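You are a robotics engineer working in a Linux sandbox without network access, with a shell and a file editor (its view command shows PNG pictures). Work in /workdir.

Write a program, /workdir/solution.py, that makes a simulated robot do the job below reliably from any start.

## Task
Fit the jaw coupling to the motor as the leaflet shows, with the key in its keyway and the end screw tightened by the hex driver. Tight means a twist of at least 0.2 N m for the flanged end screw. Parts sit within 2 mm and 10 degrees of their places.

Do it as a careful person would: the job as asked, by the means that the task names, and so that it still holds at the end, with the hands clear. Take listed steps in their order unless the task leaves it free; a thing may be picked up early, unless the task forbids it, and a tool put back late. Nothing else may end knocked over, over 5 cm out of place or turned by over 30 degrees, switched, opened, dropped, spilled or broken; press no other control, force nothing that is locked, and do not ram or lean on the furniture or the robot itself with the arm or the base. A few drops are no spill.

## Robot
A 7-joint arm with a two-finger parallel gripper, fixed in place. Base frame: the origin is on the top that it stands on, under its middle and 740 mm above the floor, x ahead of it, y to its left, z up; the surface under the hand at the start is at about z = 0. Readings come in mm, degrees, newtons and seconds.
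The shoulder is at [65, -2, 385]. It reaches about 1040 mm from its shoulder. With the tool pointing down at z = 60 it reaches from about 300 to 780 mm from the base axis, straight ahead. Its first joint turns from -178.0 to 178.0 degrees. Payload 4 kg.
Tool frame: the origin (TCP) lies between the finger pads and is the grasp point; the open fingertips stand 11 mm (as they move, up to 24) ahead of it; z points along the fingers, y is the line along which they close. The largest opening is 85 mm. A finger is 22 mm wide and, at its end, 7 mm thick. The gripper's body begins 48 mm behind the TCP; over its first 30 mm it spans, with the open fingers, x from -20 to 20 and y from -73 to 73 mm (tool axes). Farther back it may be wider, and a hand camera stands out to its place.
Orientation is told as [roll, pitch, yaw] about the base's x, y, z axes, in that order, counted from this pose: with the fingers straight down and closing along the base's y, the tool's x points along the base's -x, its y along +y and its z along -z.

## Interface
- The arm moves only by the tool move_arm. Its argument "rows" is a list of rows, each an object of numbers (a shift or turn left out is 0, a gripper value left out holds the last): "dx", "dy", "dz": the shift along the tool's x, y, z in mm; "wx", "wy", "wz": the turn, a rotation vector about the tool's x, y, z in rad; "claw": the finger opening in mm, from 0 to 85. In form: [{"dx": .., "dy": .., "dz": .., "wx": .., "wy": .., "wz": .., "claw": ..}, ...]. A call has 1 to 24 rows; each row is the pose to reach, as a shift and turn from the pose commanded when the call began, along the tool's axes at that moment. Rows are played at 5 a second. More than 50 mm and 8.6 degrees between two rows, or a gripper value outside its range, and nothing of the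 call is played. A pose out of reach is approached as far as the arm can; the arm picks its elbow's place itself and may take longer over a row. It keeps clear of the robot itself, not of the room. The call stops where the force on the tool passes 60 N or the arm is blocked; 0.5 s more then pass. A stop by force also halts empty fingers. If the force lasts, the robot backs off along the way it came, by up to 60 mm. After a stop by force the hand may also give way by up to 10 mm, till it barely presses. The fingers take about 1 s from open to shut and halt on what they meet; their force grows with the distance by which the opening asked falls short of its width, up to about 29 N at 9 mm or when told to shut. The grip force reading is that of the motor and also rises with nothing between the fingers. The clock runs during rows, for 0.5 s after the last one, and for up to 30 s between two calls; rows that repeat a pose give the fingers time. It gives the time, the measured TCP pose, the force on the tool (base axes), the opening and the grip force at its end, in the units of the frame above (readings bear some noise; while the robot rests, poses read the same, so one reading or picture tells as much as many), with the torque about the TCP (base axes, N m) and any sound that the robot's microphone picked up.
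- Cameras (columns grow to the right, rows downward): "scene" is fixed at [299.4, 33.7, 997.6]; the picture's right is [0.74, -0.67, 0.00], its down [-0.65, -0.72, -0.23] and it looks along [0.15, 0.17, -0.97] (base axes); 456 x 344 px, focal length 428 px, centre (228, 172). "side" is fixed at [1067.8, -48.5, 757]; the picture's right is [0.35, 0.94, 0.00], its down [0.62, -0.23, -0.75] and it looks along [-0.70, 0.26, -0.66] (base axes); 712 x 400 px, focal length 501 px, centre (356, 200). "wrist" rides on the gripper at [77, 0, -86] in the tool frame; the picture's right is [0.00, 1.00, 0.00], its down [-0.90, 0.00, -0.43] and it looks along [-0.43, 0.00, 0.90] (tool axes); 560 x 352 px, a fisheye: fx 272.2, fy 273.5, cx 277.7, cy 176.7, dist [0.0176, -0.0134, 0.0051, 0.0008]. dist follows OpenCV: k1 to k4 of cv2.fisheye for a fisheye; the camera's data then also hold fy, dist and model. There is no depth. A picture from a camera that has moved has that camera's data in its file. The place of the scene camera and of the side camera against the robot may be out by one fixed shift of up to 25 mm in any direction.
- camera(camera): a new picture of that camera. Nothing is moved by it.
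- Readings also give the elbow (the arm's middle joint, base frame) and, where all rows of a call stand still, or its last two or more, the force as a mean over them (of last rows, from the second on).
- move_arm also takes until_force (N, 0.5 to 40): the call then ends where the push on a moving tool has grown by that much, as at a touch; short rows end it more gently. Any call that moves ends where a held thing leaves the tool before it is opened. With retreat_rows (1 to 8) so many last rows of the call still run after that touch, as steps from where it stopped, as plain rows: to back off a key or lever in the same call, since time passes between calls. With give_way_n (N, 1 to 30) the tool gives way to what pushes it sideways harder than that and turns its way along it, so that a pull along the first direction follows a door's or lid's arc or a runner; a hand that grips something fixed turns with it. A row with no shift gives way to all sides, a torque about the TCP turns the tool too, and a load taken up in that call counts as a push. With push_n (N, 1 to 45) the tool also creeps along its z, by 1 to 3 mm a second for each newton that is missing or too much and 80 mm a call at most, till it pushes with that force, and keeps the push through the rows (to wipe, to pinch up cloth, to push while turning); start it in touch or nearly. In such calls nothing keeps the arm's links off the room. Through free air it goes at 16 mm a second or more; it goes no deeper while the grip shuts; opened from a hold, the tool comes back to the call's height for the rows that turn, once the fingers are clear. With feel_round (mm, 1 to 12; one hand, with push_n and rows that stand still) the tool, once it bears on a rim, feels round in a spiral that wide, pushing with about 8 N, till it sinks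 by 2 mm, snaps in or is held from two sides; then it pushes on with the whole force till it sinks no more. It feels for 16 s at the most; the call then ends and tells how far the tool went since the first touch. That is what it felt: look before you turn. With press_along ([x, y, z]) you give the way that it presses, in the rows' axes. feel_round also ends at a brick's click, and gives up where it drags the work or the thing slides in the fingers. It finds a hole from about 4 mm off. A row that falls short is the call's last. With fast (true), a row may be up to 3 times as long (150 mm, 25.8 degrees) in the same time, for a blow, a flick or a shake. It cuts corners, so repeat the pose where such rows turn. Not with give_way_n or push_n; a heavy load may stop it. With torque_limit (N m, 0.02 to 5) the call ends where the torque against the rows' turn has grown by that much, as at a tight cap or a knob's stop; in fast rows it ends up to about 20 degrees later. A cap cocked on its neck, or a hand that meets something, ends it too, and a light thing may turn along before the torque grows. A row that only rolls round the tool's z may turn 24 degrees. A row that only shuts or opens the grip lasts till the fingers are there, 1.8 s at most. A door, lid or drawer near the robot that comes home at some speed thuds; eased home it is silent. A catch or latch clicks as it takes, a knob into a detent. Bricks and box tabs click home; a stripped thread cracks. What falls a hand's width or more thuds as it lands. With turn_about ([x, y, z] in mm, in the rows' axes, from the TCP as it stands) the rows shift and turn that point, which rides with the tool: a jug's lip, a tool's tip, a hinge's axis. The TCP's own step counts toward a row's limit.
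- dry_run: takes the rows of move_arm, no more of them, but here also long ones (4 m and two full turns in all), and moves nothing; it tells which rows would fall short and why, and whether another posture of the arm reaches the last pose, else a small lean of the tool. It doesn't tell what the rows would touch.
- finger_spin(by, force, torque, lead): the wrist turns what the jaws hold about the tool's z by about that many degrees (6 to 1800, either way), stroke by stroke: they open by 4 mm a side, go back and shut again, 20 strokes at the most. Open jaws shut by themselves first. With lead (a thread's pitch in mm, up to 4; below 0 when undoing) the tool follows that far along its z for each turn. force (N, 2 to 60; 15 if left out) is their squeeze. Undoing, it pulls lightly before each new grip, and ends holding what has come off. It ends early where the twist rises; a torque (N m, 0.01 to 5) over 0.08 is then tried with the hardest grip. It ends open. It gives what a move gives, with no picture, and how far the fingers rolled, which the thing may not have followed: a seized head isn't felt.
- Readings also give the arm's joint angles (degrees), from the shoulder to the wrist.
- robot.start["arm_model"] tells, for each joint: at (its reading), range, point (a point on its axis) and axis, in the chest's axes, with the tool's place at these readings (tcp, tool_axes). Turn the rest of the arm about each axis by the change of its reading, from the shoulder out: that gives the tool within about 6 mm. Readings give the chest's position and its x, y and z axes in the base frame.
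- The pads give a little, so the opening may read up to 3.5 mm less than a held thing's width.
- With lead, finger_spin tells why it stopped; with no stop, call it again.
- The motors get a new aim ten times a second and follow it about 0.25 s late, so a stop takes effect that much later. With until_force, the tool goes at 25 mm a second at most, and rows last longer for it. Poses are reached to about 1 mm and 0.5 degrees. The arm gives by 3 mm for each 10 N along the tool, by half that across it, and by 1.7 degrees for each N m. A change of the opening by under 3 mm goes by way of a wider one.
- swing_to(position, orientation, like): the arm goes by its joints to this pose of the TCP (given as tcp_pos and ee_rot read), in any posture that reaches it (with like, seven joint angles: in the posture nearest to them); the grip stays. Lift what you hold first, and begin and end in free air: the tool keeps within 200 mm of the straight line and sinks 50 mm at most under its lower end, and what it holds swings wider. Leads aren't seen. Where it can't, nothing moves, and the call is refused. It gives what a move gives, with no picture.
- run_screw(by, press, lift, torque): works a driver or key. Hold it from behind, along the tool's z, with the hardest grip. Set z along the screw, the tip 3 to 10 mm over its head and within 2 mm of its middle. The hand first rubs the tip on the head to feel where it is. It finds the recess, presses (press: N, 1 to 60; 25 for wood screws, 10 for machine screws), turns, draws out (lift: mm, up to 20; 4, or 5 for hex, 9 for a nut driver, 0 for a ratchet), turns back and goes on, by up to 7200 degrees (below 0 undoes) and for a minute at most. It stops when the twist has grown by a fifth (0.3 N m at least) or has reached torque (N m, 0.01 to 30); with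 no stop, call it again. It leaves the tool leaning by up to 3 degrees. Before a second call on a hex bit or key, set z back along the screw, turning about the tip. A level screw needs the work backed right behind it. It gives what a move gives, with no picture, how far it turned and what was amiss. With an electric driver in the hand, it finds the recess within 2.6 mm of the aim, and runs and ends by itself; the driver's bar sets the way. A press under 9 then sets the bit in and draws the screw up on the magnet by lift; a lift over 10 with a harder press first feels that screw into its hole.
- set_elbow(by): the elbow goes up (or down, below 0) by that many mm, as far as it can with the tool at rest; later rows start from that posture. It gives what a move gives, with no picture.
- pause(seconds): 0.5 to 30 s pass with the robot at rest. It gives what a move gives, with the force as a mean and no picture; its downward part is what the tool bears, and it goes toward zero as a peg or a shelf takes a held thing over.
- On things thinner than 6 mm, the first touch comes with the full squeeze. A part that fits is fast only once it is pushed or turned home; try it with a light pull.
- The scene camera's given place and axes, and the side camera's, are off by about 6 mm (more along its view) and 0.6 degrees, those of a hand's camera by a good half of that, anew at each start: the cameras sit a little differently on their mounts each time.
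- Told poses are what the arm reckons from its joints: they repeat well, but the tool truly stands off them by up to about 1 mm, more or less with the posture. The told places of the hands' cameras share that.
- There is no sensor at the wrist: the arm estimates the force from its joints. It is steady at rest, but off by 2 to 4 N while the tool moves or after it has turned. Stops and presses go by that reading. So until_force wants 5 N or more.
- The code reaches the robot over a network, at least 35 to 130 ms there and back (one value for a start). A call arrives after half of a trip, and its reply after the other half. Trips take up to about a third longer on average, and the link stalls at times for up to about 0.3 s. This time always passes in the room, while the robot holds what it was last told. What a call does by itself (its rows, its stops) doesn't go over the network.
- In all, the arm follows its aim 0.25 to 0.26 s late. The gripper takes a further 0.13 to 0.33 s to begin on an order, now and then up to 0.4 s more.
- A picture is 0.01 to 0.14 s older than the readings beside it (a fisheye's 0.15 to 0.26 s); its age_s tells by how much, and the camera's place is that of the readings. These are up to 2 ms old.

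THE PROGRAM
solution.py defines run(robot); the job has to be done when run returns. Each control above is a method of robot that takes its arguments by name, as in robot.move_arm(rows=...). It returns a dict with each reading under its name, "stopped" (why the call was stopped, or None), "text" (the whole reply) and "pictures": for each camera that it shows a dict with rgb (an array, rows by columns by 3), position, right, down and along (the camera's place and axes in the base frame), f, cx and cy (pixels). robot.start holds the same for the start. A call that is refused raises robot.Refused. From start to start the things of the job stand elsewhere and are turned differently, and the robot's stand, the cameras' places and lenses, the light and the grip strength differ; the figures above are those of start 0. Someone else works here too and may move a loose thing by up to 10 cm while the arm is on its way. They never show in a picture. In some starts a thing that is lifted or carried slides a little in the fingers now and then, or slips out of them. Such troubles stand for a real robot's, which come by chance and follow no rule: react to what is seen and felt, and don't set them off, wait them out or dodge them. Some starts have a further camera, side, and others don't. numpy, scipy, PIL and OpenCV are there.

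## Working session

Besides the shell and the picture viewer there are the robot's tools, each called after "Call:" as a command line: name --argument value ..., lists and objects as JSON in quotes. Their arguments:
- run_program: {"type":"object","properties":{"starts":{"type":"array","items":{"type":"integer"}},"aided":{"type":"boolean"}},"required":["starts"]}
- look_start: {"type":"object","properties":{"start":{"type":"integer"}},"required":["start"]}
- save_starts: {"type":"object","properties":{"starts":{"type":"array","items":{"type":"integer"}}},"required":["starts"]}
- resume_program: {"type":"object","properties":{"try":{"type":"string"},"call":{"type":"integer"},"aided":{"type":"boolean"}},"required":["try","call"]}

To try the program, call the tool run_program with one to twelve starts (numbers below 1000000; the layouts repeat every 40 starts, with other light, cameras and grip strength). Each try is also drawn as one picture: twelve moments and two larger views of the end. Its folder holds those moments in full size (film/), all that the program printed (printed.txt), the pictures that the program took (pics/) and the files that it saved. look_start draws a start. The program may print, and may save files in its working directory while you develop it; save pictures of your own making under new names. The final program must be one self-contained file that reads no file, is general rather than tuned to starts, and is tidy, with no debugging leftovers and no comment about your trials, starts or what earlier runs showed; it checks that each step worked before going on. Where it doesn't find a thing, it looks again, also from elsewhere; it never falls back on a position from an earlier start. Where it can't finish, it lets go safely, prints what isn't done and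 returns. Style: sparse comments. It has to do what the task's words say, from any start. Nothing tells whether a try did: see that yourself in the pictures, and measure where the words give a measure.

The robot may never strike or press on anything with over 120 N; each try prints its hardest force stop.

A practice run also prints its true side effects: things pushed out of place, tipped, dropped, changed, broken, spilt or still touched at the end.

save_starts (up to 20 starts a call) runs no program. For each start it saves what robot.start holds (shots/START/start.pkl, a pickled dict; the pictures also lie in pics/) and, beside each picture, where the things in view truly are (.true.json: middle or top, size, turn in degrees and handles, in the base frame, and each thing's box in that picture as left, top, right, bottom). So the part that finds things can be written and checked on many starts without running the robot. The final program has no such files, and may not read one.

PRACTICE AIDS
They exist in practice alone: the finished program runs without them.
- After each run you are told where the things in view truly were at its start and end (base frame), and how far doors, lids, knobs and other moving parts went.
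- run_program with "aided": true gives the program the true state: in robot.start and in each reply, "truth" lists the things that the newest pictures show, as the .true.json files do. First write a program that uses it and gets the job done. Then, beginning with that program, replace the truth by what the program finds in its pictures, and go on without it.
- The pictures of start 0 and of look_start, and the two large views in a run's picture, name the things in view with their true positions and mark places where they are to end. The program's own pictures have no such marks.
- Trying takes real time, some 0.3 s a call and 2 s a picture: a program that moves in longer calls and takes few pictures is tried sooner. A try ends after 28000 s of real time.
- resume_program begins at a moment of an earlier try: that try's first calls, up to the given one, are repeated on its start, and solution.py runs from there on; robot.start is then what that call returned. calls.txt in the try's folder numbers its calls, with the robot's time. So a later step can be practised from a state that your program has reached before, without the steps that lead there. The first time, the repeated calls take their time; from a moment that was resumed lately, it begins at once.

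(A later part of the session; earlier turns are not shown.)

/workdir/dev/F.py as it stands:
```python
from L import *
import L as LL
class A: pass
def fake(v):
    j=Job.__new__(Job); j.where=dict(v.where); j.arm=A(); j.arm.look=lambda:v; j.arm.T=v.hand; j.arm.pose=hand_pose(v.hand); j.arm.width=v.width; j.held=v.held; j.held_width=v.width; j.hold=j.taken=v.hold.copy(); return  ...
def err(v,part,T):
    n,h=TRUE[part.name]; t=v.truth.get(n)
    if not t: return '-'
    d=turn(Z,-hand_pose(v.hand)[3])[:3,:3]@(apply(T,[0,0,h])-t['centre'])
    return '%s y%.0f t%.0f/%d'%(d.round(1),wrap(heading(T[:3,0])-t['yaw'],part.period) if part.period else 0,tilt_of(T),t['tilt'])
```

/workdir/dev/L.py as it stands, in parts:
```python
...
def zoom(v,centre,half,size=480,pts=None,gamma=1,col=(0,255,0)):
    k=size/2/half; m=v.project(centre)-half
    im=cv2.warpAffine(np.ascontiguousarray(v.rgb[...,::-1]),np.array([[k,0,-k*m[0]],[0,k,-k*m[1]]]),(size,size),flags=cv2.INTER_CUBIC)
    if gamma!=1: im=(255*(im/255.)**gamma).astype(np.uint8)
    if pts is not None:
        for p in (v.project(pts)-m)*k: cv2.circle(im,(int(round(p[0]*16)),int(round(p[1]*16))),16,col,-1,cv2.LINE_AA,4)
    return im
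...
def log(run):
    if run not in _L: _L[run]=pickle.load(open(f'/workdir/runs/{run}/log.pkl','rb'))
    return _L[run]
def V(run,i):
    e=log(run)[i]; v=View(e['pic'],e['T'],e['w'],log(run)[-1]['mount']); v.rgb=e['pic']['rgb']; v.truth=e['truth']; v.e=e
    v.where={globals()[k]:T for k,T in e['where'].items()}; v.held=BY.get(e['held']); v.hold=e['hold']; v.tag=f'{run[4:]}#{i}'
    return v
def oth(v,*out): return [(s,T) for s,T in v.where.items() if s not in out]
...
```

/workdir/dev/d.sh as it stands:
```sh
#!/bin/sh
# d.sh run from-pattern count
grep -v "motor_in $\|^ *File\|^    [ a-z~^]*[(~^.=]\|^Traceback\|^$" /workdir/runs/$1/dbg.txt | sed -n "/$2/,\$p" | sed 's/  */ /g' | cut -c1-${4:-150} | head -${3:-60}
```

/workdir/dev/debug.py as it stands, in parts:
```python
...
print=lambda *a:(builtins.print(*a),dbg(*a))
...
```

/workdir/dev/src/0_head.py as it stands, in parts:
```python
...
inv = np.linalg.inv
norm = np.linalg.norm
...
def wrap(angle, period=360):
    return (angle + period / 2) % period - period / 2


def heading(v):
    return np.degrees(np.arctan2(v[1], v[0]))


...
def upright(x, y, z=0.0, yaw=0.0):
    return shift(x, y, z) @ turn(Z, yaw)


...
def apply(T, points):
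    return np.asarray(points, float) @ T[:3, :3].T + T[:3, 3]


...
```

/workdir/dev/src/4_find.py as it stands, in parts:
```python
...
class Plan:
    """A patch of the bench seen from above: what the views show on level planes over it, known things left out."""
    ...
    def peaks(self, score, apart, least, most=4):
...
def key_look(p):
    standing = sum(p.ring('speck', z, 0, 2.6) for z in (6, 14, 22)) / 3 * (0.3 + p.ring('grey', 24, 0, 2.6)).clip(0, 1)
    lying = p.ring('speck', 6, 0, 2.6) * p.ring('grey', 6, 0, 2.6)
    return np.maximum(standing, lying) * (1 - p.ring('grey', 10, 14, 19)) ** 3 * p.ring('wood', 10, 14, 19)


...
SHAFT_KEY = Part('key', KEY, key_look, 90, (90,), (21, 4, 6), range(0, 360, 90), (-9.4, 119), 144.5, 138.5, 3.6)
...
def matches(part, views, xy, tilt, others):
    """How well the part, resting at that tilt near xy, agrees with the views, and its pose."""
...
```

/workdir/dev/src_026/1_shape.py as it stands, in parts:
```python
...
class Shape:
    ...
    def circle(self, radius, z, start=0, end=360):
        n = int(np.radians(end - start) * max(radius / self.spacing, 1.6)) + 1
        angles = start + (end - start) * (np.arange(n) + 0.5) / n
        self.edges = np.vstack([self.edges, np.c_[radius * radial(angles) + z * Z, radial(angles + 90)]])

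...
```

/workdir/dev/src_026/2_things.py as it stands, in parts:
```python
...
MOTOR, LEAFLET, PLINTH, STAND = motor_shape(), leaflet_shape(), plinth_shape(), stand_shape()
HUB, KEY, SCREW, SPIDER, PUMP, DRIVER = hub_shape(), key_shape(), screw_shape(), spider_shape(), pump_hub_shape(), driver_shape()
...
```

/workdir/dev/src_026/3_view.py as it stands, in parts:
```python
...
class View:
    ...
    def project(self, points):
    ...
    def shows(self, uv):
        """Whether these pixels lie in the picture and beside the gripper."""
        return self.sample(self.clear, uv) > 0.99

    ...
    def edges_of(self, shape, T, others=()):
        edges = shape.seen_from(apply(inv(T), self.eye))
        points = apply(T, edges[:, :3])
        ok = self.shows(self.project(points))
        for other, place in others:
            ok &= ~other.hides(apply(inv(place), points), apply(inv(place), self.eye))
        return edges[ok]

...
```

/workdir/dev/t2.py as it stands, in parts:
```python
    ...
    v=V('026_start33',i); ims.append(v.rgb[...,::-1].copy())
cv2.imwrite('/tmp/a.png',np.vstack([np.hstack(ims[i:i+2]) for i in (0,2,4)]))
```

Call:
run_program --starts '[33,8,39,4,5,6,7,9,10,11,12,13]' --aided true

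```text
start 33: the program ran to its end; ended at 847 s after 647 calls; force stops 0; side effects: none; picture: runs/030_start33/film.png
truly, at the start (base frame, mm): motor hub middle [655.0, 373.0, 20.0], turned 103.0 degrees; coupling spider middle [641.0, 69.0, 8.0], turned 173.0 degrees; pump hub middle [687.0, 288.0, 20.0], turned -135.0 degrees; flanged end screw middle [476.0, 86.0, 11.0], turned 7.0 degrees; hex driver middle [292.0, 2.0, 71.0], turned -131.0 degrees
truly, at the end (base frame, mm): motor hub middle [538.0, 170.0, 139.0], turned -135.0 degrees; coupling spider middle [538.0, 170.0, 152.0], turned -135.0 degrees; pump hub middle [538.0, 170.0, 165.0], turned -135.0 degrees; flanged end screw middle [537.0, 170.0, 141.0], turned 122.0 degrees; hex driver middle [293.0, 3.0, 71.0], turned 28.0 degrees; parts block middle [329.0, 44.0, 17.0], turned -130.0 degrees; leaflet middle [796.0, -60.0, 133.0], turned -124.0 degrees
The coupling is fitted and the end screw is tight.

start 8: the program ran to its end; ended at 246 s after 191 calls; force stops 0; side effects: none; picture: runs/030_start8/film.png
truly, at the start (base frame, mm): motor hub middle [338.0, 281.0, 20.0], turned 106.0 degrees; shaft key middle [590.0, -182.0, 3.0], turned 12.0 degrees; coupling spider middle [378.0, 54.0, 8.0], turned 167.0 degrees; pump hub middle [547.0, 28.0, 20.0], turned 0.0 degrees; flanged end screw middle [513.0, -275.0, 11.0], turned 167.0 degrees; hex driver middle [696.0, -173.0, 71.0], turned -15.0 degrees; parts block middle [643.0, -158.0, 17.0], turned -15.0 degrees
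truly, at the end (base frame, mm): motor hub middle [467.0, -99.0, 139.0], turned -45.0 degrees; shaft key middle [590.0, -180.0, 3.0], turned -77.0 degrees; coupling spider middle [378.0, 54.0, 8.0], turned 167.0 degrees; pump hub middle [547.0, 28.0, 20.0], turned 0.0 degrees; flanged end screw middle [513.0, -275.0, 11.0], turned 167.0 degrees; hex driver middle [696.0, -173.0, 71.0], turned -15.0 degrees; parts block middle [643.0, -158.0, 17.0], turned -15.0 degrees; leaflet middle [628.0, 181.0, 133.0], turned -45.0 degrees
Trouble: the key lies where the hand cannot take it.
Trouble: the key lies where the hand cannot take it.
Trouble: the key lies where the hand cannot take it.
Trouble: the key lies where the hand cannot take it.
Trouble: the key lies where the hand cannot take it.
Trouble: the key lies where the hand cannot take it.
Not done: put the key in its keyway; put in the end screw; tighten the end screw; put the driver back in its stand; fit the spider; fit the pump hub.

start 39: the program ran to its end; ended at 333 s after 299 calls; force stops 0; side effects: none; picture: runs/030_start39/film.png
truly, at the start (base frame, mm): motor hub middle [493.0, 372.0, 20.0], turned 147.0 degrees; shaft key middle [516.0, 71.0, 3.0], turned -44.0 degrees; coupling spider middle [757.0, 363.0, 8.0], turned 171.0 degrees; pump hub middle [727.0, 234.0, 20.0], turned -76.0 degrees; flanged end screw middle [411.0, 195.0, 11.0], turned -159.0 degrees; hex driver middle [417.0, -51.0, 71.0], turned -126.0 degrees
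truly, at the end (base frame, mm): motor hub middle [538.0, 240.0, 139.0], turned -135.0 degrees; shaft key middle [531.0, 247.0, 131.0], turned -47.0 degrees; coupling spider middle [757.0, 363.0, 8.0], turned 171.0 degrees; pump hub middle [727.0, 234.0, 20.0], turned -76.0 degrees; flanged end screw middle [537.0, 240.0, 147.0], turned 177.0 degrees; hex driver middle [439.0, 108.0, 12.0], turned -108.0 degrees; leaflet middle [689.0, -35.0, 133.0], turned -138.0 degrees; parts block middle [449.0, -7.0, 17.0], turned -126.0 degrees
Trouble: the hex driver slipped out of the fingers.
Trouble: the hex driver lies where the hand cannot take it.
Trouble: the hex driver lies where the hand cannot take it.
Trouble: the hex driver lies where the hand cannot take it.
Trouble: the hex driver lies where the hand cannot take it.
Trouble: the hex driver lies where the hand cannot take it.
Not done: tighten the end screw; put the driver back in its stand; fit the spider; fit the pump hub.

start 4: the program ran to its end; ended at 825 s after 639 calls; force stops 0; side effects: none; picture: runs/030_start4/film.png
truly, at the start (base frame, mm): motor hub middle [331.0, 406.0, 20.0], turned 173.0 degrees; coupling spider middle [117.0, 580.0, 8.0], turned -113.0 degrees; pump hub middle [77.0, 432.0, 20.0], turned -167.0 degrees; flanged end screw middle [408.0, 657.0, 11.0], turned -72.0 degrees
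truly, at the end (base frame, mm): motor hub middle [240.0, 537.0, 139.0], turned 45.0 degrees; coupling spider middle [240.0, 538.0, 152.0], turned 165.0 degrees; pump hub middle [240.0, 538.0, 165.0], turned 165.0 degrees; flanged end screw middle [240.0, 537.0, 141.0], turned -106.0 degrees; hex driver middle [487.0, 706.0, 71.0], turned 90.0 degrees; parts block middle [460.0, 659.0, 17.0], turned 60.0 degrees
Trouble: the key is not in its place.
The coupling is fitted and the end screw is tight.

start 5: the program ran to its end; ended at 873 s after 711 calls; force stops 0; side effects: none; picture: runs/030_start5/film.png
truly, at the start (base frame, mm): motor hub middle [351.0, 155.0, 20.0], turned 168.0 degrees; shaft key middle [604.0, -54.0, 12.0], turned 110.0 degrees; coupling spider middle [731.0, 97.0, 8.0], turned -142.0 degrees; pump hub middle [654.0, 249.0, 20.0], turned 78.0 degrees; flanged end screw middle [473.0, -100.0, 11.0], turned -153.0 degrees
truly, at the end (base frame, mm): motor hub middle [467.0, 99.0, 139.0], turned -135.0 degrees; shaft key middle [460.0, 105.0, 131.0], turned 43.0 degrees; coupling spider middle [731.0, 97.0, 8.0], turned -142.0 degrees; pump hub middle [654.0, 249.0, 20.0], turned 78.0 degrees; flanged end screw middle [467.0, 99.0, 146.0], turned 57.0 degrees; hex driver middle [554.0, -160.0, 53.0], turned 32.0 degrees; leaflet middle [641.0, -198.0, 133.0], turned -133.0 degrees; parts block middle [240.0, -23.0, 17.0], turned -173.0 degrees
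Trouble: the motor hub slipped out of the fingers.
Trouble: the key slipped out of the fingers.
Trouble: the key slipped out of the fingers.
Trouble: the arm does not get to its goal.
Trouble: the arm does not get to its goal.
Trouble: the arm does not get to its goal.
Trouble: the arm does not get to its goal.
Trouble: the driver does not find the socket.
Trouble: the hex driver slipped out of the fingers.
Not done: tighten the end screw; put the driver back in its stand; fit the spider; fit the pump hub.

start 6: the program ran to its end; ended at 1051 s after 743 calls; force stops 0; side effects: none; picture: runs/030_start6/film.png
truly, at the start (base frame, mm): motor hub middle [650.0, 153.0, 20.0], turned -20.0 degrees; shaft key middle [369.0, 177.0, 12.0], turned -119.0 degrees; coupling spider middle [394.0, 226.0, 8.0], turned -140.0 degrees; pump hub middle [544.0, 406.0, 20.0], turned 100.0 degrees; flanged end screw middle [462.0, 152.0, 11.0], turned -168.0 degrees; hex driver middle [314.0, 37.0, 71.0], turned -149.0 degrees
truly, at the end (base frame, mm): motor hub middle [537.0, 240.0, 139.0], turned -135.0 degrees; shaft key middle [531.0, 247.0, 131.0], turned -136.0 degrees; coupling spider middle [394.0, 226.0, 8.0], turned -140.0 degrees; pump hub middle [544.0, 406.0, 20.0], turned 100.0 degrees; flanged end screw middle [537.0, 240.0, 141.0], turned -45.0 degrees; leaflet middle [796.0, 27.0, 133.0], turned -129.0 degrees; parts block middle [361.0, 66.0, 17.0], turned -149.0 degrees; hex driver middle [771.0, 274.0, 12.0], turned -12.0 degrees
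Trouble: the hex driver slipped out of the fingers.
Trouble: the end screw stops short of its seat.
Trouble: the driver sits askew in the fingers.
Trouble: the driver sits askew in the fingers.
Trouble: the driver sits askew in the fingers.
Trouble: the driver sits askew in the fingers.
Trouble: the driver sits askew in the fingers.
Trouble: the driver sits askew in the fingers.
Trouble: the hex driver slipped out of the fingers.
ENDED AttributeError("'NoneType' object has no attribute 'shape'")

start 7: the program ran to its end; ended at 738 s after 569 calls; force stops 0; side effects: none; picture: runs/030_start7/film.png
truly, at the start (base frame, mm): motor hub middle [374.0, 270.0, 20.0], turned -102.0 degrees; shaft key middle [446.0, 192.0, 12.0], turned 175.0 degrees; coupling spider middle [495.0, 417.0, 8.0], turned 148.0 degrees; pump hub middle [700.0, 235.0, 20.0], turned 147.0 degrees; flanged end screw middle [408.0, 36.0, 11.0], turned -2.0 degrees; hex driver middle [453.0, -7.0, 71.0], turned -143.0 degrees; parts block middle [497.0, 26.0, 17.0], turned -143.0 degrees; leaflet middle [829.0, 63.0, 133.0], turned -124.0 degrees; lid middle [495.0, -396.0, 153.0], turned -120.0 degrees
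truly, at the end (base frame, mm): motor hub middle [537.0, 240.0, 139.0], turned -134.0 degrees; shaft key middle [531.0, 247.0, 131.0], turned -134.0 degrees; coupling spider middle [538.0, 240.0, 152.0], turned 106.0 degrees; pump hub middle [538.0, 240.0, 165.0], turned 106.0 degrees; flanged end screw middle [537.0, 240.0, 141.0], turned 18.0 degrees; hex driver middle [456.0, -7.0, 71.0], turned -66.0 degrees; parts block middle [498.0, 26.0, 17.0], turned -143.0 degrees
The coupling is fitted and the end screw is tight.

start 9: the program ran to its end; ended at 1068 s after 902 calls; force stops 0; side effects: none; picture: runs/030_start9/film.png
truly, at the start (base frame, mm): motor hub middle [500.0, -89.0, 20.0], turned 45.0 degrees; shaft key middle [502.0, -302.0, 12.0], turned -32.0 degrees; coupling spider middle [681.0, -196.0, 8.0], turned 46.0 degrees; pump hub middle [847.0, -132.0, 20.0], turned -77.0 degrees; flanged end screw middle [394.0, -147.0, 11.0], turned -159.0 degrees
truly, at the end (base frame, mm): motor hub middle [550.0, -210.0, 139.0], turned -179.0 degrees; coupling spider middle [550.0, -205.0, 165.0], turned 57.0 degrees; pump hub middle [847.0, -132.0, 20.0], turned -77.0 degrees; flanged end screw middle [550.0, -210.0, 141.0], turned -126.0 degrees
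Trouble: the motor hub slipped out of the fingers.
Trouble: the spider slipped out of the fingers.
Trouble: the spider is not to be seen.
Trouble: the spider is not to be seen.
Trouble: the spider is not to be seen.
Trouble: the spider is not to be seen.
Trouble: the spider is not to be seen.
Not done: fit the spider; fit the pump hub.

start 10: the program ran to its end; ended at 1119 s after 905 calls; force stops 0; side effects: none; picture: runs/030_start10/film.png
truly, at the start (base frame, mm): motor hub middle [446.0, 307.0, 20.0], turned 145.0 degrees; coupling spider middle [673.0, 312.0, 8.0], turned -7.0 degrees; pump hub middle [373.0, 207.0, 20.0], turned -165.0 degrees; flanged end screw middle [349.0, 10.0, 11.0], turned -85.0 degrees; hex driver middle [215.0, 38.0, 71.0], turned -160.0 degrees
truly, at the end (base frame, mm): motor hub middle [466.0, 99.0, 139.0], turned -136.0 degrees; coupling spider middle [467.0, 99.0, 152.0], turned -15.0 degrees; pump hub middle [373.0, 207.0, 20.0], turned -165.0 degrees; flanged end screw middle [467.0, 99.0, 141.0], turned -120.0 degrees; hex driver middle [216.0, 38.0, 71.0], turned -106.0 degrees; parts block middle [267.0, 56.0, 17.0], turned -160.0 degrees
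Trouble: the spider slipped out of the fingers.
Trouble: the spider is not to be seen.
Trouble: the spider is not to be seen.
Trouble: the spider is not to be seen.
Trouble: the spider is not to be seen.
Trouble: the spider is not to be seen.
Not done: fit the spider; fit the pump hub.

start 11: the program ran to its end; ended at 901 s after 643 calls; force stops 0; side effects: none; picture: runs/030_start11/film.png
truly, at the start (base frame, mm): motor hub middle [560.0, 62.0, 20.0], turned 168.0 degrees; shaft key middle [705.0, 303.0, 12.0], turned -158.0 degrees; coupling spider middle [329.0, 355.0, 8.0], turned 146.0 degrees; pump hub middle [510.0, 362.0, 20.0], turned -29.0 degrees; flanged end screw middle [766.0, 144.0, 11.0], turned 92.0 degrees
truly, at the end (base frame, mm): motor hub middle [550.0, 209.0, 139.0], turned 0.0 degrees; shaft key middle [550.0, 201.0, 131.0], turned 180.0 degrees; coupling spider middle [550.0, 210.0, 152.0], turned 120.0 degrees; pump hub middle [551.0, 211.0, 165.0], turned 0.0 degrees; flanged end screw middle [550.0, 210.0, 141.0], turned 36.0 degrees; hex driver middle [871.0, 211.0, 71.0], turned 109.0 degrees; parts block middle [815.0, 213.0, 17.0], turned -3.0 degrees
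The coupling is fitted and the end screw is tight.

start 12: the program ran to its end; ended at 1000 s after 780 calls; force stops 0; side effects: none; picture: runs/030_start12/film.png
truly, at the start (base frame, mm): motor hub middle [377.0, 265.0, 20.0], turned 72.0 degrees; coupling spider middle [695.0, 282.0, 8.0], turned 141.0 degrees; pump hub middle [569.0, 485.0, 20.0], turned 137.0 degrees; flanged end screw middle [347.0, 91.0, 11.0], turned 145.0 degrees; hex driver middle [500.0, 9.0, 71.0], turned -124.0 degrees; parts block middle [531.0, 55.0, 17.0], turned -124.0 degrees
truly, at the end (base frame, mm): motor hub middle [537.0, 241.0, 139.0], turned -135.0 degrees; coupling spider middle [538.0, 241.0, 152.0], turned 105.0 degrees; pump hub middle [539.0, 241.0, 165.0], turned 105.0 degrees; flanged end screw middle [537.0, 240.0, 141.0], turned 163.0 degrees; hex driver middle [501.0, 8.0, 71.0], turned -64.0 degrees; parts block middle [532.0, 54.0, 17.0], turned -124.0 degrees; leaflet middle [804.0, 5.0, 133.0], turned -121.0 degrees
Trouble: the pump hub slipped out of the fingers.
The coupling is fitted and the end screw is tight.

start 13: the program ran to its end; ended at 144 s after 108 calls; force stops 0; side effects: none; picture: runs/030_start13/film.png
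truly, at the start (base frame, mm): motor hub middle [577.0, 293.0, 20.0], turned 118.0 degrees; shaft key middle [555.0, -21.0, 12.0], turned 76.0 degrees; coupling spider middle [723.0, 330.0, 8.0], turned 175.0 degrees; pump hub middle [693.0, 183.0, 20.0], turned -61.0 degrees; flanged end screw middle [412.0, 18.0, 11.0], turned -144.0 degrees; leaflet middle [647.0, -181.0, 133.0], turned -124.0 degrees; lid middle [460.0, -502.0, 153.0], turned -120.0 degrees; penetrating oil can middle [460.0, -502.0, 81.0], turned -120.0 degrees; hex driver middle [262.0, 45.0, 71.0], turned -140.0 degrees
truly, at the end (base frame, mm): motor hub middle [502.0, 135.0, 139.0], turned -135.0 degrees; shaft key middle [555.0, -21.0, 12.0], turned 76.0 degrees; coupling spider middle [723.0, 330.0, 8.0], turned 175.0 degrees; pump hub middle [693.0, 183.0, 20.0], turned -61.0 degrees; flanged end screw middle [412.0, 18.0, 11.0], turned -144.0 degrees; hex driver middle [262.0, 45.0, 71.0], turned -140.0 degrees; parts block middle [304.0, 81.0, 17.0], turned -140.0 degrees; leaflet middle [647.0, -181.0, 133.0], turned -124.0 degrees
Trouble: the key lies where the hand cannot take it.
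Trouble: the key lies where the hand cannot take it.
Trouble: the key lies where the hand cannot take it.
Trouble: the key lies where the hand cannot take it.
Trouble: the key lies where the hand cannot take it.
Trouble: the key lies where the hand cannot take it.
Not done: put the key in its keyway; put in the end screw; tighten the end screw; put the driver back in its stand; fit the spider; fit the pump hub.
```

```bash
cd /workdir/dev; F='motor_in\|follow\|twist\|<feel\|Trouble:'; ./d.sh 030_start8 "mount key" 14 170; ./d.sh 030_start13 "survey" 1 500;  ./d.sh 030_start13 "mount key" 8 170; echo; ./d.sh 030_start39 "tighten" 16 170; echo; ./d.sh 030_start9 "mount spider" 22 170; echo; ./d.sh 030_start10 "mount spider" 22 170
```

```text
 99 134 mount key
 99 134 set_aside key 
 103 141 <follow #22 True err[ 1.3 0.3 -0. ] yaw-1 tilt 90/90
 103 141 <grip False polar [543. -20. 147. 31. -15.] w 13.2/13
 103 141 set_aside key 
 107 145 <follow #23 True err[1.3 0.3 0. ] yaw-0 tilt 90/90
 110 148 <follow #24 True err[1.5 0.1 0. ] yaw-0 tilt 90/90
 113 152 <feel False left [1.07 0.29 0.75] foot F [ 0.7 0.3 -1. ]
 122 160 <grip False polar [542. -20. 88. 33. -15.] w 12.9/13
 122 160 search key
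 134 175 <examine #28 True err[0.2 0.7 0.1] yaw18 tilt 90/90
 134 175 set_aside key 
 138 182 <follow #29 True err[1. 0.4 0. ] yaw17 tilt 90/90
 141 184 <follow #30 False err[1. 0.5 0. ] yaw17 tilt 90/90
 59 67 <survey mount [ 2.76 1.34 4.06 -0.04 0.08 -0.43] motor [501.9 134.8 0. ] y-135 motor hub [576.7 293.2 0.2] y120; pump hub [692.3 183.4 -0.2] y59; spider [722.9 330.3 0.3] y55; end screw [412.3 19. -0.1] y-0; key [705.1 31. 2.9] y145; hex driver [261.8 46. 4. ] y0;
 103 136 mount key
 103 136 set_aside key 
 103 136 TROUBLE in set_aside the key lies where the hand cannot take it
 103 136 Trouble: the key lies where the hand cannot take it.
 104 138 mount key
 104 138 set_aside key 
 104 138 TROUBLE in set_aside the key lies where the hand cannot take it
 104 138 Trouble: the key lies where the hand cannot take it.

 260 291 tighten
 264 295 <follow #51 True err[-0.2 -0.4 0. ] yaw0 tilt 0/0
 267 298 <follow #52 True err[-0.4 -0.3 0. ] yaw0 tilt 0/0
 272 304 <feel False left [-0.32 -0.27 0.42] foot F [-0.1 -1.1 0. ]
 279 309 <grip True polar [361. -8. 120. -7. 0.] w 23.7/39
 280 310 engage 146.71
 281 314 STOP move_arm stopped in row 13: the held thing left the tool; the commanded pose is now the measured one [517.3, 210.2, 317.4] [0.6, -0.4, -0.6] 0.0
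 281 314 SOUND heard thud
 282 315 TROUBLE in engage the hex driver slipped out of the fingers
 282 315 Trouble: the hex driver slipped out of the fingers.
 283 315 tighten
 283 315 search hex driver
 295 327 <examine #56 True err[ 1.3 1.4 -0.1] yaw0 tilt 90/90
 295 327 set_aside hex driver 
 295 327 TROUBLE in set_aside the hex driver lies where the hand cannot take it
 295 327 Trouble: the hex driver lies where the hand cannot take it.

 466 636 mount spider
 470 641 <follow #55 True err[ 0.5 -0.9 -0.4] yaw0 tilt 0/0
 473 644 <follow #56 True err[ 0.5 -0.8 -0.3] yaw-0 tilt 0/0
 475 648 <feel False left [-0.64 -0.84 0.25] foot F [ 0.1 -1.1 -1.5]
 479 651 <grip False polar [652. -18. 90. -26. 0.] w 69.5/69
 479 651 search spider
 491 664 <examine #60 True err[-0.6 0.2 -0.6] yaw0 tilt 0/0
 495 670 <follow #61 True err[ 0.3 -0.6 -0.4] yaw0 tilt 0/0
 498 672 <follow #62 True err[ 0.3 -0.5 -0.3] yaw0 tilt 0/0
 502 678 <feel False left [-0. 0.3 0.48] foot F [-0.8 1. 1.6]
 509 684 <grip True polar [660. -24. 29. -27. -0.] w 53.2/69
 514 687 <inspect_hold #64 hold [-0.08 0.16 28.9 ] pitch 0.0 err[ 0.7 -0.6 -0.1] yaw0 tilt 0/0 a0.82
 514 687 insert spider
 515 690 STOP move_arm stopped in row 8: the held thing left the tool; the commanded pose is now the measured one [549.8, -208.7, 217.7] [2.7, 1.8, 0.7] 25.6
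 516 691 TROUBLE in insert the spider slipped out of the fingers
 516 691 Trouble: the spider slipped out of the fingers.
 517 692 mount spider
 517 692 search spider
 529 705 <examine #67 False -
 593 764 TROUBLE in search the spider is not to be seen
 593 764 Trouble: the spider is not to be seen.
 594 766 mount spider

 511 710 mount spider
 515 716 <follow #55 True err[ 0.6 -0.6 -0.4] yaw-0 tilt 0/0
 518 718 <follow #56 True err[ 0.7 -0.7 -0.3] yaw-0 tilt 0/0
 520 722 <feel False left [ 0.24 -0.23 -0.12] foot F [ 1.6 -1.6 1.2]
 527 729 <grip True polar [687. 27. 30. -4. -0.] w 53.1/69
 532 732 <inspect_hold #58 hold [ 0.16 -0.01 29.33] pitch 0.3 err[ 0.5 -0.4 0.7] yaw0 tilt 0/0 a0.85
 532 732 insert spider
 533 737 STOP move_arm stopped in row 13: the held thing left the tool; the commanded pose is now the measured one [466.0, 98.0, 216.2] [0.3, 0.3, 1.4] 17.6
 534 738 TROUBLE in insert the spider slipped out of the fingers
 534 738 Trouble: the spider slipped out of the fingers.
 535 739 mount spider
 535 739 search spider
 547 753 <examine #61 False -
 608 812 DRY would fall short: row 10, 11, 12, 13, 14, 15, 16, 17 (row 10: joint 6 at its end (1 is at the shoulder); short by 27.0 mm and 0.0 
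 608 812 TROUBLE in search the spider is not to be seen
 608 812 Trouble: the spider is not to be seen.
 609 814 mount spider
 609 814 search spider
 621 829 <examine #79 False -
 682 888 DRY would fall short: row 10, 11, 12, 13, 14, 15, 16, 17 (row 10: joint 6 at its end (1 is at the shoulder); short by 28.0 mm and 0.0 
 682 888 TROUBLE in search the spider is not to be seen
 682 888 Trouble: the spider is not to be seen.
```

```bash
cd /workdir/dev; F='motor_in\|follow\|twist\|<feel\|Trouble:'; ./d.sh 030_start5 "tighten" 400 150 | grep -v "$F" | head -60; echo;  ./d.sh 030_start6 "tighten" 400 150 | grep -v "$F" | head -80
```

```text
 374 439 tighten
 390 456 <grip True polar [128. -14. 119. -2. 28.] w 23.8/39
 391 457 engage 123.77
 394 461 <sight_tip #75 hold [ 53.59 -0.92 101.57] err[ 3.5 -0.3 0.3] yaw0 tilt 2/1
 401 473 <touch 115.3 for 116.1
 404 475 <sight_tip #76 hold [ 53.16 -0.91 100.93] err[ 3.1 -0.3 0.8] yaw0 tilt 0/2
 410 482 <touch 159.5 for 158.2
 418 492 <enter True head [466.59 99.09 159.52] tip [466.91 98.74 155.88]
 418 492 regrip 0
 425 500 <regrip tilt 0.7 hold [ 1.07 0.28 113.53] err[ 7.8 1.1 -1.3] yaw0 tilt 1/6
 427 503 turn_back
 434 514 TROUBLE in enter the arm does not get to its goal
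 434 514 tighten
 434 514 engage 133.77
 441 523 <sight_tip #78 hold [ -7.87 -0.31 113.23] err[10.7 1.6 0.6] yaw0 tilt 5/12
 450 537 <touch 115.0 for 116.1
 453 539 <sight_tip #79 hold [ -7.32 -0.34 112.12] err[10.2 1.6 1.6] yaw0 tilt 2/7
 462 549 <touch 159.7 for 156.9
 469 557 <enter True head [466.44 99.59 159.74] tip [466.68 100.35 155.74]
 471 560 turn_back
 477 570 TROUBLE in enter the arm does not get to its goal
 477 570 tighten
 477 570 engage 133.77
 482 578 <sight_tip #80 hold [ -7.17 -0.1 112.13] err[11.9 0.7 1.2] yaw0 tilt 1/9
 488 589 <touch 116.3 for 116.1
 491 591 <sight_tip #81 hold [ -6.61 -0.17 112.3 ] err[11.4 1.2 1.5] yaw0 tilt 1/9
 500 601 <touch 159.2 for 159.4
 506 608 <enter True head [466.58 99.5 159.21] tip [467.18 98.61 155.72]
 508 611 turn_back
 516 623 TROUBLE in enter the arm does not get to its goal
 516 623 tighten
 516 623 engage 133.77
 521 631 <sight_tip #82 hold [ -7.61 -0.08 112.26] err[11.5 1. 1.5] yaw0 tilt 1/10
 530 645 <touch 115.6 for 116.1
 533 647 <sight_tip #83 hold [ -9.61 0.24 111.63] err[12.2 1.2 1.7] yaw0 tilt 1/11
 539 654 <touch 159.4 for 159.4
 544 660 <enter True head [466.39 99.45 159.37] tip [466.6 100.44 155.39]
 547 665 turn_back
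 554 676 TROUBLE in enter the arm does not get to its goal
 554 676 tighten
 554 676 engage 133.77
 559 683 <sight_tip #84 hold [ -9.86 0.16 111.61] err[13. 1. 1.8] yaw0 tilt 1/10
 568 697 <touch 115.6 for 116.1
 571 699 <sight_tip #85 hold [-13.22 -2.1 110.77] err[13.2 -0.4 2.4] yaw0 tilt 3/13
 582 714 <touch 152.7 for 159.3
 592 726 <enter False head [466.33 99.5 152.66] tip [469.65 102.95 159.57]
 602 738 <enter False head [465.84 100.01 152.66] tip [466.41 100.45 159.49]
 613 752 <enter False head [466.81 98.99 152.66] tip [468.08 99.03 162.58]
 623 764 <enter False head [465.82 99.02 152.66] tip [465.29 98.64 159.46]
 633 777 <enter False head [466.83 99.98 152.66] tip [468.25 99.47 160.57]
 643 789 <enter False head [465.36 100.51 152.66] tip [464.97 99.86 159.26]
 653 802 <enter False head [467.29 98.49 152.66] tip [467.06 99.33 160.05]
 663 814 <enter False head [464.91 99.25 152.66] tip [464.91 99.96 159.17]
 674 828 <enter False head [467.75 99.75 152.66] tip [468.55 99.23 161.57]
 674 828 TROUBLE in engage the driver does not find the socket
 674 828 tighten
 674 828 engage 133.77
 677 831 <sight_tip #86 hold [ -2.52 0.14 111.32] err[13.2 0.8 2.2] yaw0 tilt 7/3
 685 844 <touch 118.1 for 116.1
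 689 847 <sight_tip #87 hold [ -2.46 0.03 113.34] err[13.8 0.9 2.2] yaw0 tilt 1/10

 186 237 tighten
 202 254 <grip True polar [258. 8. 119. 7. 10.] w 23.2/39
 203 255 engage 136.78
 204 259 STOP move_arm stopped in row 13: the held thing left the tool; the commanded pose is now the measured one [513.5, 212.3, 319.6] [-1.8, 2.2, -
 204 259 SOUND heard thud, thud
 205 260 TROUBLE in engage the hex driver slipped out of the fingers
 206 261 tighten
 206 261 search hex driver
 218 275 <examine #43 True err[-0.6 0.1 -0.2] yaw0 tilt 90/90
 218 275 set_aside hex driver 
 236 302 <grip True polar [ 464. 15. 26. -135. 0.] w 23.2/39
 237 302 put_down [575. 18.8 11.8] y150
 240 307 <inspect_hold #47 hold [105.86 0.05 13.35] pitch -90.4 err[ 0.9 -0.5 0.5] yaw0 tilt 90/90 a0.77
 264 335 <grip True polar [423. 10. 26. -40. -46.] w 23.2/39
 265 336 engage 116.78
 268 342 <sight_tip #51 hold [69.34 -0.05 90.22] err[-0.4 -0.7 3.3] yaw0 tilt 1/0
 276 356 <touch 118.3 for 116.1
 279 358 <sight_tip #52 hold [69.44 -0.59 93.23] err[ 0.4 -0.9 1.2] yaw0 tilt 1/1
 288 369 <touch 159.4 for 158.2
 293 375 <enter True head [537.99 240.47 159.37] tip [537.8 241.36 155.7 ]
 293 375 regrip 0
 300 384 <regrip tilt -0.8 hold [ -6.93 -0.81 122.49] err[ 6.1 0. -0.3] yaw0 tilt 0/4
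 302 388 turn_back
 315 409 <enter False head [537.92 241.19 158.01] tip [538.99 240.59 165.91]
 315 409 engage -29.10
 318 412 <sight_tip #54 hold [ -6.9 0.08 122.49] err[4.1 0.5 2.5] yaw0 tilt 0/3
 323 424 <touch 117.0 for 116.1
 326 426 <sight_tip #55 hold [ -7.3 0.23 123.34] err[3.6 0.5 1.4] yaw0 tilt 1/3
 334 436 <touch 161.5 for 158.0
 343 447 <enter True head [537.4 241.26 161.45] tip [537.57 240.96 158.04]
 349 458 turn_back
 357 473 <enter True head [537.49 241.11 160.94] tip [537.1 240.96 157.45]
 364 486 turn_back
 372 501 <enter True head [537.29 241.03 160.26] tip [537.02 240.97 156.64]
 380 516 turn_back
 388 531 <enter True head [537.16 241. 159.47] tip [537.29 240.83 156.06]
 395 544 turn_back
 403 560 <enter True head [537.23 240.91 158.96] tip [537.27 240.9 155.38]
 410 572 turn_back
 418 588 <enter True head [537.25 240.91 158.32] tip [536.82 241.1 154.74]
 426 602 turn_back
 434 617 <enter True head [537.03 241. 157.75] tip [537.2 240.89 153.85]
 441 630 turn_back
 449 646 <enter True head [537.12 240.95 156.96] tip [537.7 240.41 153.26]
 456 658 turn_back
 464 673 <enter True head [537.41 240.68 156.37] tip [537. 240.96 152.74]
 472 688 turn_back
 480 703 <enter True head [537.21 240.82 155.57] tip [537.22 241.02 151.84]
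 486 711 TROUBLE in tighten the end screw stops short of its seat
 486 711 tighten
 486 711 engage 146.78
 489 716 <sight_tip #56 hold [ -8.56 -0.37 123.32] err[ 0.6 -0.1 1.9] yaw0 tilt 2/2
 497 730 <touch 117.1 for 116.1
 500 732 <sight_tip #57 hold [ -8.81 -0.5 124.33] err[ 0.5 -1. 1.3] yaw0 tilt 0/1
 508 742 <touch 153.7 for 155.0
 513 749 <enter True head [537.6 240.99 153.69] tip [537.49 241.24 150.09]
 513 749 regrip 0
 521 757 <regrip tilt -1.1 hold [ -6.42 0.28 122.98] err[ 2.1 -0.6 1.1] yaw0 tilt 0/1
 524 762 turn_back
 532 778 <enter True head [536.59 241.56 153.01] tip [537.71 240.74 149.35]
 536 783 put_back
 536 783 engage 146.78
 539 790 <sight_tip #59 hold [ -9.4 -0.56 122.9 ] err[ 1.9 -0.5 -0.2] yaw0 tilt 1/1
 548 805 <touch 115.2 for 116.1
 551 807 <sight_tip #60 hold [ -9.11 -0.62 122.03] err[ 0.5 -0.8 1.2] yaw0 tilt 0/0
 560 818 <touch 153.8 for 152.9
 565 824 <enter True head [537.57 241.01 153.8 ] tip [537.36 241.48 149.9 ]
 565 824 regrip 0
 570 829 <regrip tilt 0.2 hold [ -4.84 -1.24 122.42] err[ 1.2 -0.6 0.9] yaw0 tilt 0/0
 571 831 TROUBLE in put_back the driver sits askew in the fingers
 571 831 put_back
 571 831 engage 146.78
 574 834 <sight_tip #62 hold [ -5.26 -0.51 122.43] err[ 1. -0.3 1.4] yaw0 tilt 0/0
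 581 847 <touch 115.9 for 116.1
 584 849 <sight_tip #63 hold [ -4.95 -1.11 122.23] err[ 0.8 -1. 1.6] yaw0 tilt 1/0
 593 860 <touch 153.7 for 153.8
 598 866 <enter True head [537.58 241.13 153.71] tip [537.36 241.67 150.1 ]
 598 866 regrip 0
 604 872 <regrip tilt -0.5 hold [ -5.53 -1.02 122.1 ] err[ 1.2 -0.5 1.1] yaw0 tilt 0/0
 605 874 TROUBLE in put_back the driver sits askew in the fingers
```

```bash
cd /workdir/dev; cat > t7.py <<'E'
from F import *
run='030_start13'; idx=[k for k,e in enumerate(log(run)) if e['ctx'][:1]==['survey:']]; vs=[V(run,k) for k in idx]; w=V(run,idx[-1]+1); c=w.where[MOTOR][:3,3]
o=oth(w,KEY); plan=Plan(vs,c,440,2.5,o); s=key_look(plan); P=plan.peaks(s,20,0.1,6); print(P)
ims=[]
for val,xy in P[:3]+[(0,np.array([555,-21.]))]:
    near=sorted(vs,key=lambda v:norm(v.eye[:2]-xy)-1000*v.shows(v.project([[*xy,10]]))[0])[:5]
    print(xy,[round(matches(SHAFT_KEY,near,xy,t,o)[0],2) for t in (0,90)])
    ims.append(np.hstack([zoom(v,np.r_[xy,10],40,200) for v in near]))
run='030_start8'; row=[]
for i in (24,25,26,28,29):
    v=V(run,i); T=v.where.get(KEY); row.append(zoom(v,np.array([590,-181,3.]),30,200,None if T is None else apply(T,v.edges_of(KEY,T)[::2,:3])))
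ims.append(np.hstack(row)); cv2.imwrite('/tmp/a.png',np.vstack(ims))
E
python3 t7.py; ./d.sh 030_start8 "mount key" 40 170 | tail -26 | head -14
```

```text
[(0.6788121461868286, array([689.36,  42.3 ])), (0.5953882336616516, array([554.36, -20.2 ])), (0.2834821045398712, array([714.36,  32.3 ])), (0.2484244704246521, array([834.36, -50.2 ])), (0.16599348187446594, array([426.86,  27.3 ])), (0.1650516390800476, array([121.86, -32.7 ]))]
[689.36  42.3 ] [np.float64(0.4), np.float64(0.57)]
[554.36 -20.2 ] [np.float64(0.55), np.float64(0.3)]
[714.36  32.3 ] [np.float64(0.45), np.float64(0.53)]
[555. -21.] [np.float64(0.56), np.float64(0.29)]
 141 184 <grip False polar [543. -20. 88. 32. -15.] w 13.2/13
 141 184 search key
 153 199 <examine #33 True err[ 0.6 -0.1 -0. ] yaw18 tilt 90/90
 153 199 set_aside key 
 157 205 <follow #34 True err[-0.1 0.8 0. ] yaw18 tilt 90/90
 160 207 <follow #35 True err[1.6 0.7 0. ] yaw18 tilt 90/90
 164 213 <feel False left [-0.46 0.31 -0.89] foot F [ 0.7 -1.2 1.6]
 173 221 <grip False polar [543. -20. 88. 33. -15.] w 12.9/13
 173 221 search key
 185 236 <examine #39 True err[-0. -0.3 0. ] yaw-2 tilt 90/90
 185 236 set_aside key 
 185 236 TROUBLE in set_aside the key lies where the hand cannot take it
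 185 236 Trouble: the key lies where the hand cannot take it.
 186 238 mount key
```

View /tmp/a.png

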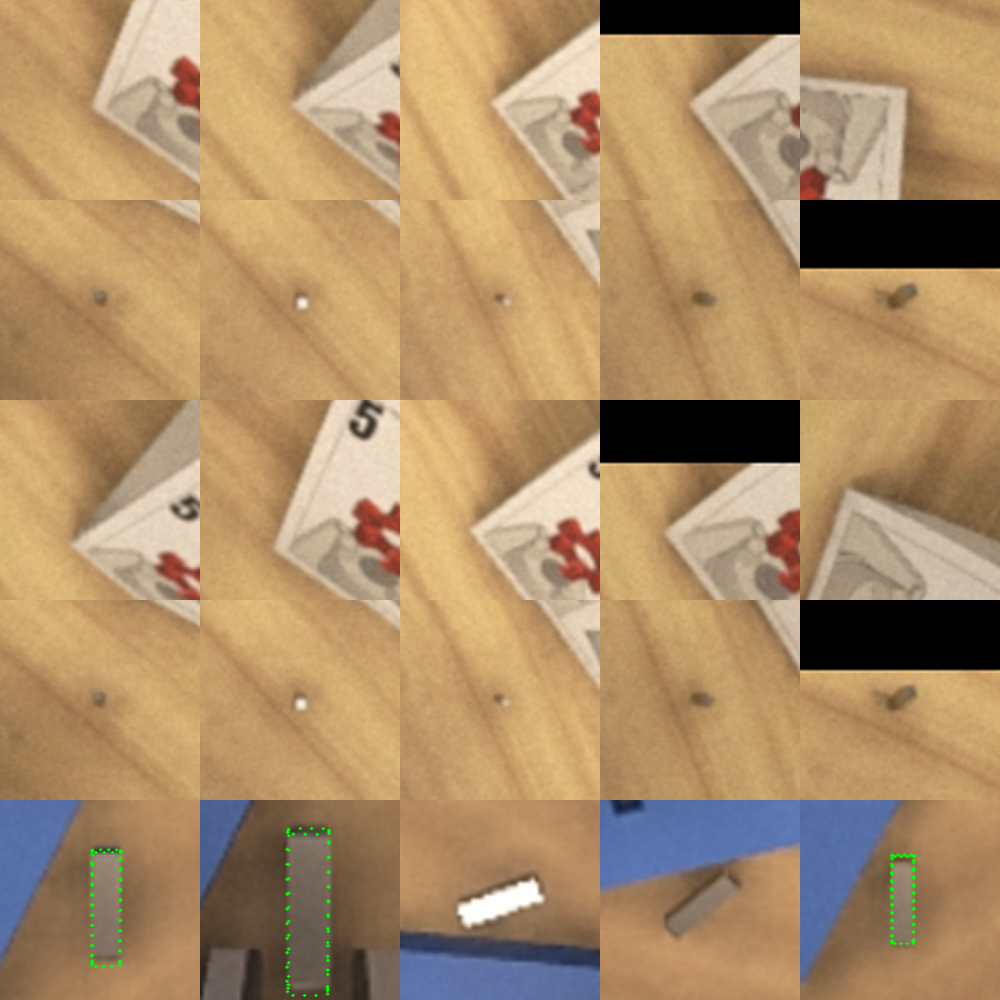

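```bash
cd /workdir/dev; cat > t8.py <<'E'
from F import *
ims=[]
for run in sorted(glob.glob('/workdir/runs/030_*')):
    run=run.split('/')[-1]; L_=log(run); T=L_[-1]['where'].get('LEAFLET'); t=next((e['truth']['leaflet'] for e in L_ if 'leaflet' in e['truth']),None)
    print(run,None if T is None or not t else (apply(inv(upright(*t['centre'][:2],0,t['yaw'])),T[:3,3]),round(wrap(heading(T[:3,0])-t['yaw']),1)),t and t['size'])
run='030_start13'; T=log(run)[-1]['where']['LEAFLET']
for k in (6,7,8,9):
    v=V(run,k); im=v.rgb[...,::-1].copy()
    for p in v.project(apply(T,LEAFLET.points)): cv2.circle(im,tuple(p.astype(int)),1,(0,255,0),-1)
    ims.append(im)
cv2.imwrite('/tmp/a.png',np.vstack([np.hstack(ims[:2]),np.hstack(ims[2:])]))
E
python3 t8.py
```

```text
030_start10 (array([-0.56,  0.01,  0.  ]), np.float64(-0.2)) [420.0, 193.0, 265.0]
030_start11 (array([-1.13, -0.08,  0.  ]), np.float64(0.4)) [420.0, 193.0, 265.0]
030_start12 (array([0.29, 1.79, 0.  ]), np.float64(-0.2)) [420.0, 193.0, 265.0]
030_start13 (array([ 7.13, -0.48,  0.  ]), np.float64(-0.4)) [420.0, 193.0, 265.0]
030_start33 (array([0.06, 0.44, 0.  ]), np.float64(-0.4)) [420.0, 193.0, 265.0]
030_start39 (array([-1.25,  0.78,  0.  ]), np.float64(-0.5)) [420.0, 193.0, 265.0]
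030_start4 (array([-0.06,  0.47,  0.  ]), np.float64(-0.3)) [420.0, 193.0, 265.0]
030_start5 (array([-0.34, -0.7 ,  0.  ]), np.float64(0.1)) [420.0, 193.0, 265.0]
030_start6 (array([-0.55, -0.35,  0.  ]), np.float64(-0.2)) [420.0, 193.0, 265.0]
030_start7 (array([0.66, 0.58, 0.  ]), np.float64(0.1)) [420.0, 193.0, 265.0]
030_start8 (array([-0.28, -0.01,  0.  ]), np.float64(0.6)) [420.0, 193.0, 265.0]
030_start9 (array([-0.23, -0.51,  0.  ]), np.float64(-0.4)) [420.0, 193.0, 265.0]
```

View /tmp/a.png

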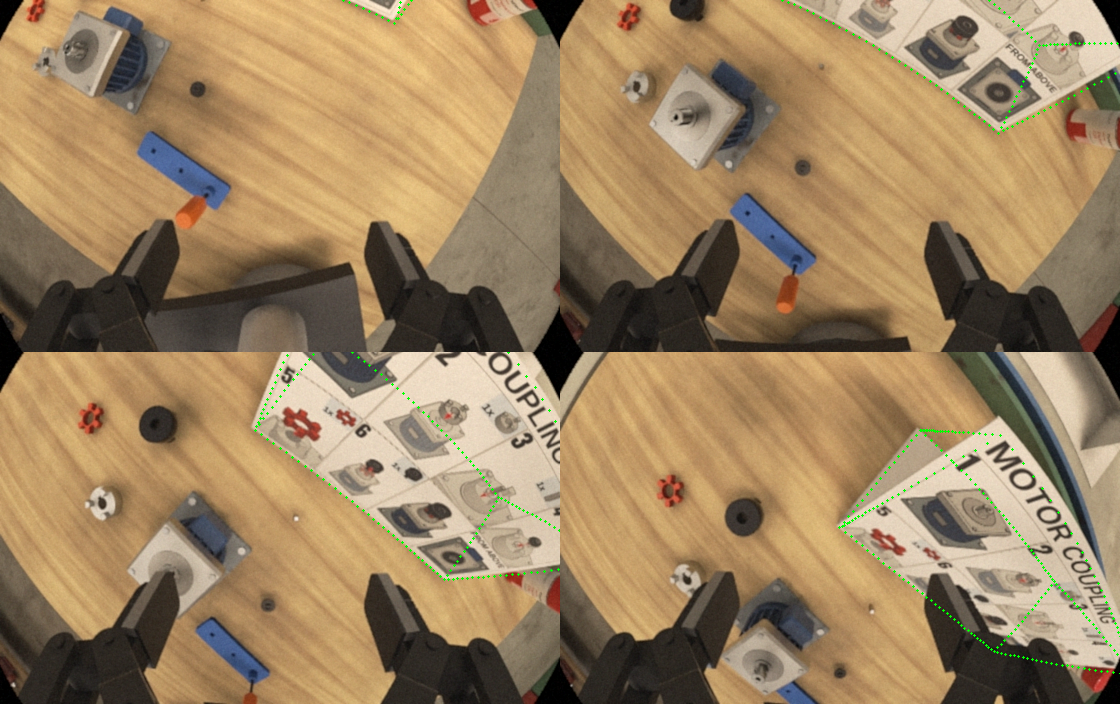

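```bash
cd /workdir/dev; cat > t9.py <<'E'
from F import *
ims=[]
for run,i in (('030_start7',None),('030_start5',76),('030_start5',79),('030_start6',52),('026_start33',44),('030_start6',55)):
    if i is None: i=[k for k,e in enumerate(log(run)) if e['held']=='hex driver'][1]
    v=V(run,i); T=v.hand@V(run,i+1).hold if V(run,i+1).held else v.hand@v.hold
    ims.append(zoom(v,apply(T,[0,0,85]),95,400))
cv2.imwrite('/tmp/a.png',np.vstack([np.hstack(ims[:3]),np.hstack(ims[3:])]))
E
python3 t9.py
```

```text
(no output)
```

View /tmp/a.png

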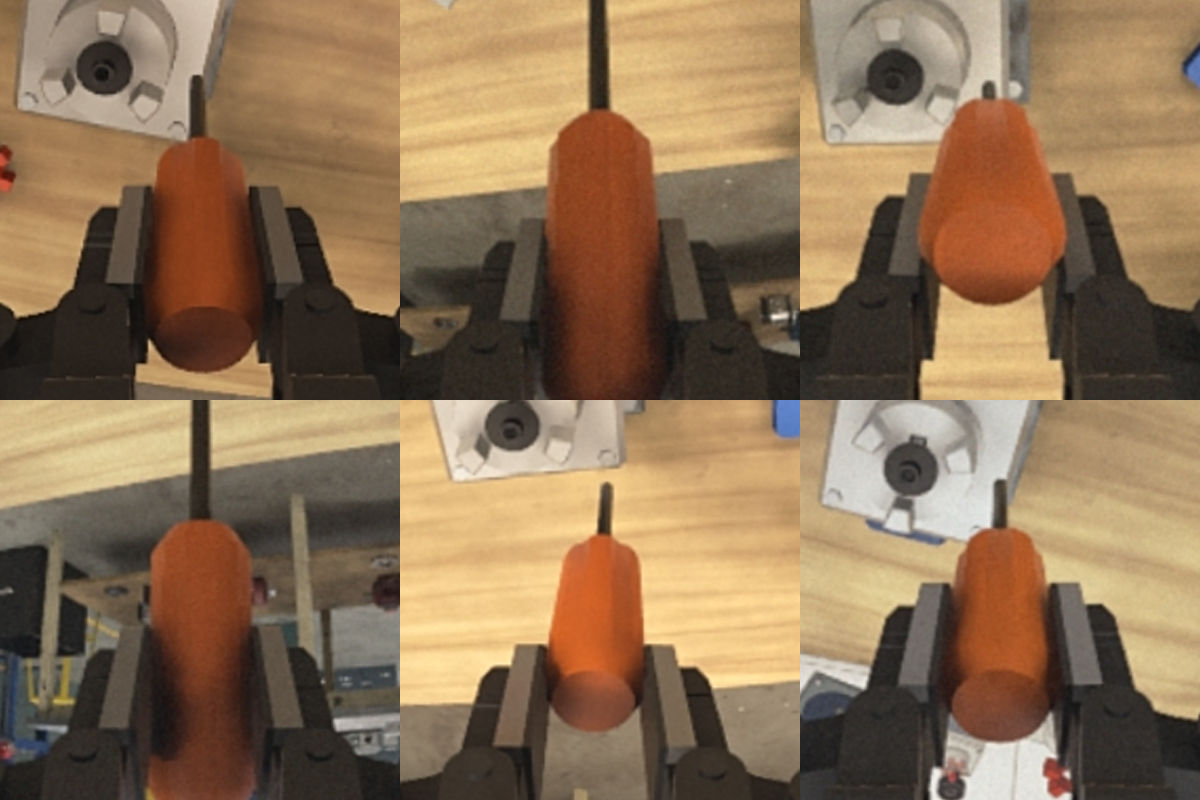

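```bash
cd /workdir/dev; cat > t10.py <<'E'
from F import *
ims=[]
for run,i in (('030_start6',44),('030_start6',45),('030_start6',46),('030_start6',48),('030_start6',49),('030_start39',55)):
    v=V(run,i); T=V(run,i+1).where.get(DRIVER); 
    if T is None: T=v.where.get(DRIVER)
    if T is None: T=V(run,56).where.get(DRIVER,np.eye(4))
    pts=np.vstack([apply(T,v.edges_of(DRIVER,T)[:,:3])])
    ims.append(zoom(v,apply(T,[0,0,90]),70,420,pts if i%2 else None))
cv2.imwrite('/tmp/a.png',np.vstack([np.hstack(ims[:3]),np.hstack(ims[3:])]))
E
python3 t10.py
```

```text
(no output)
```

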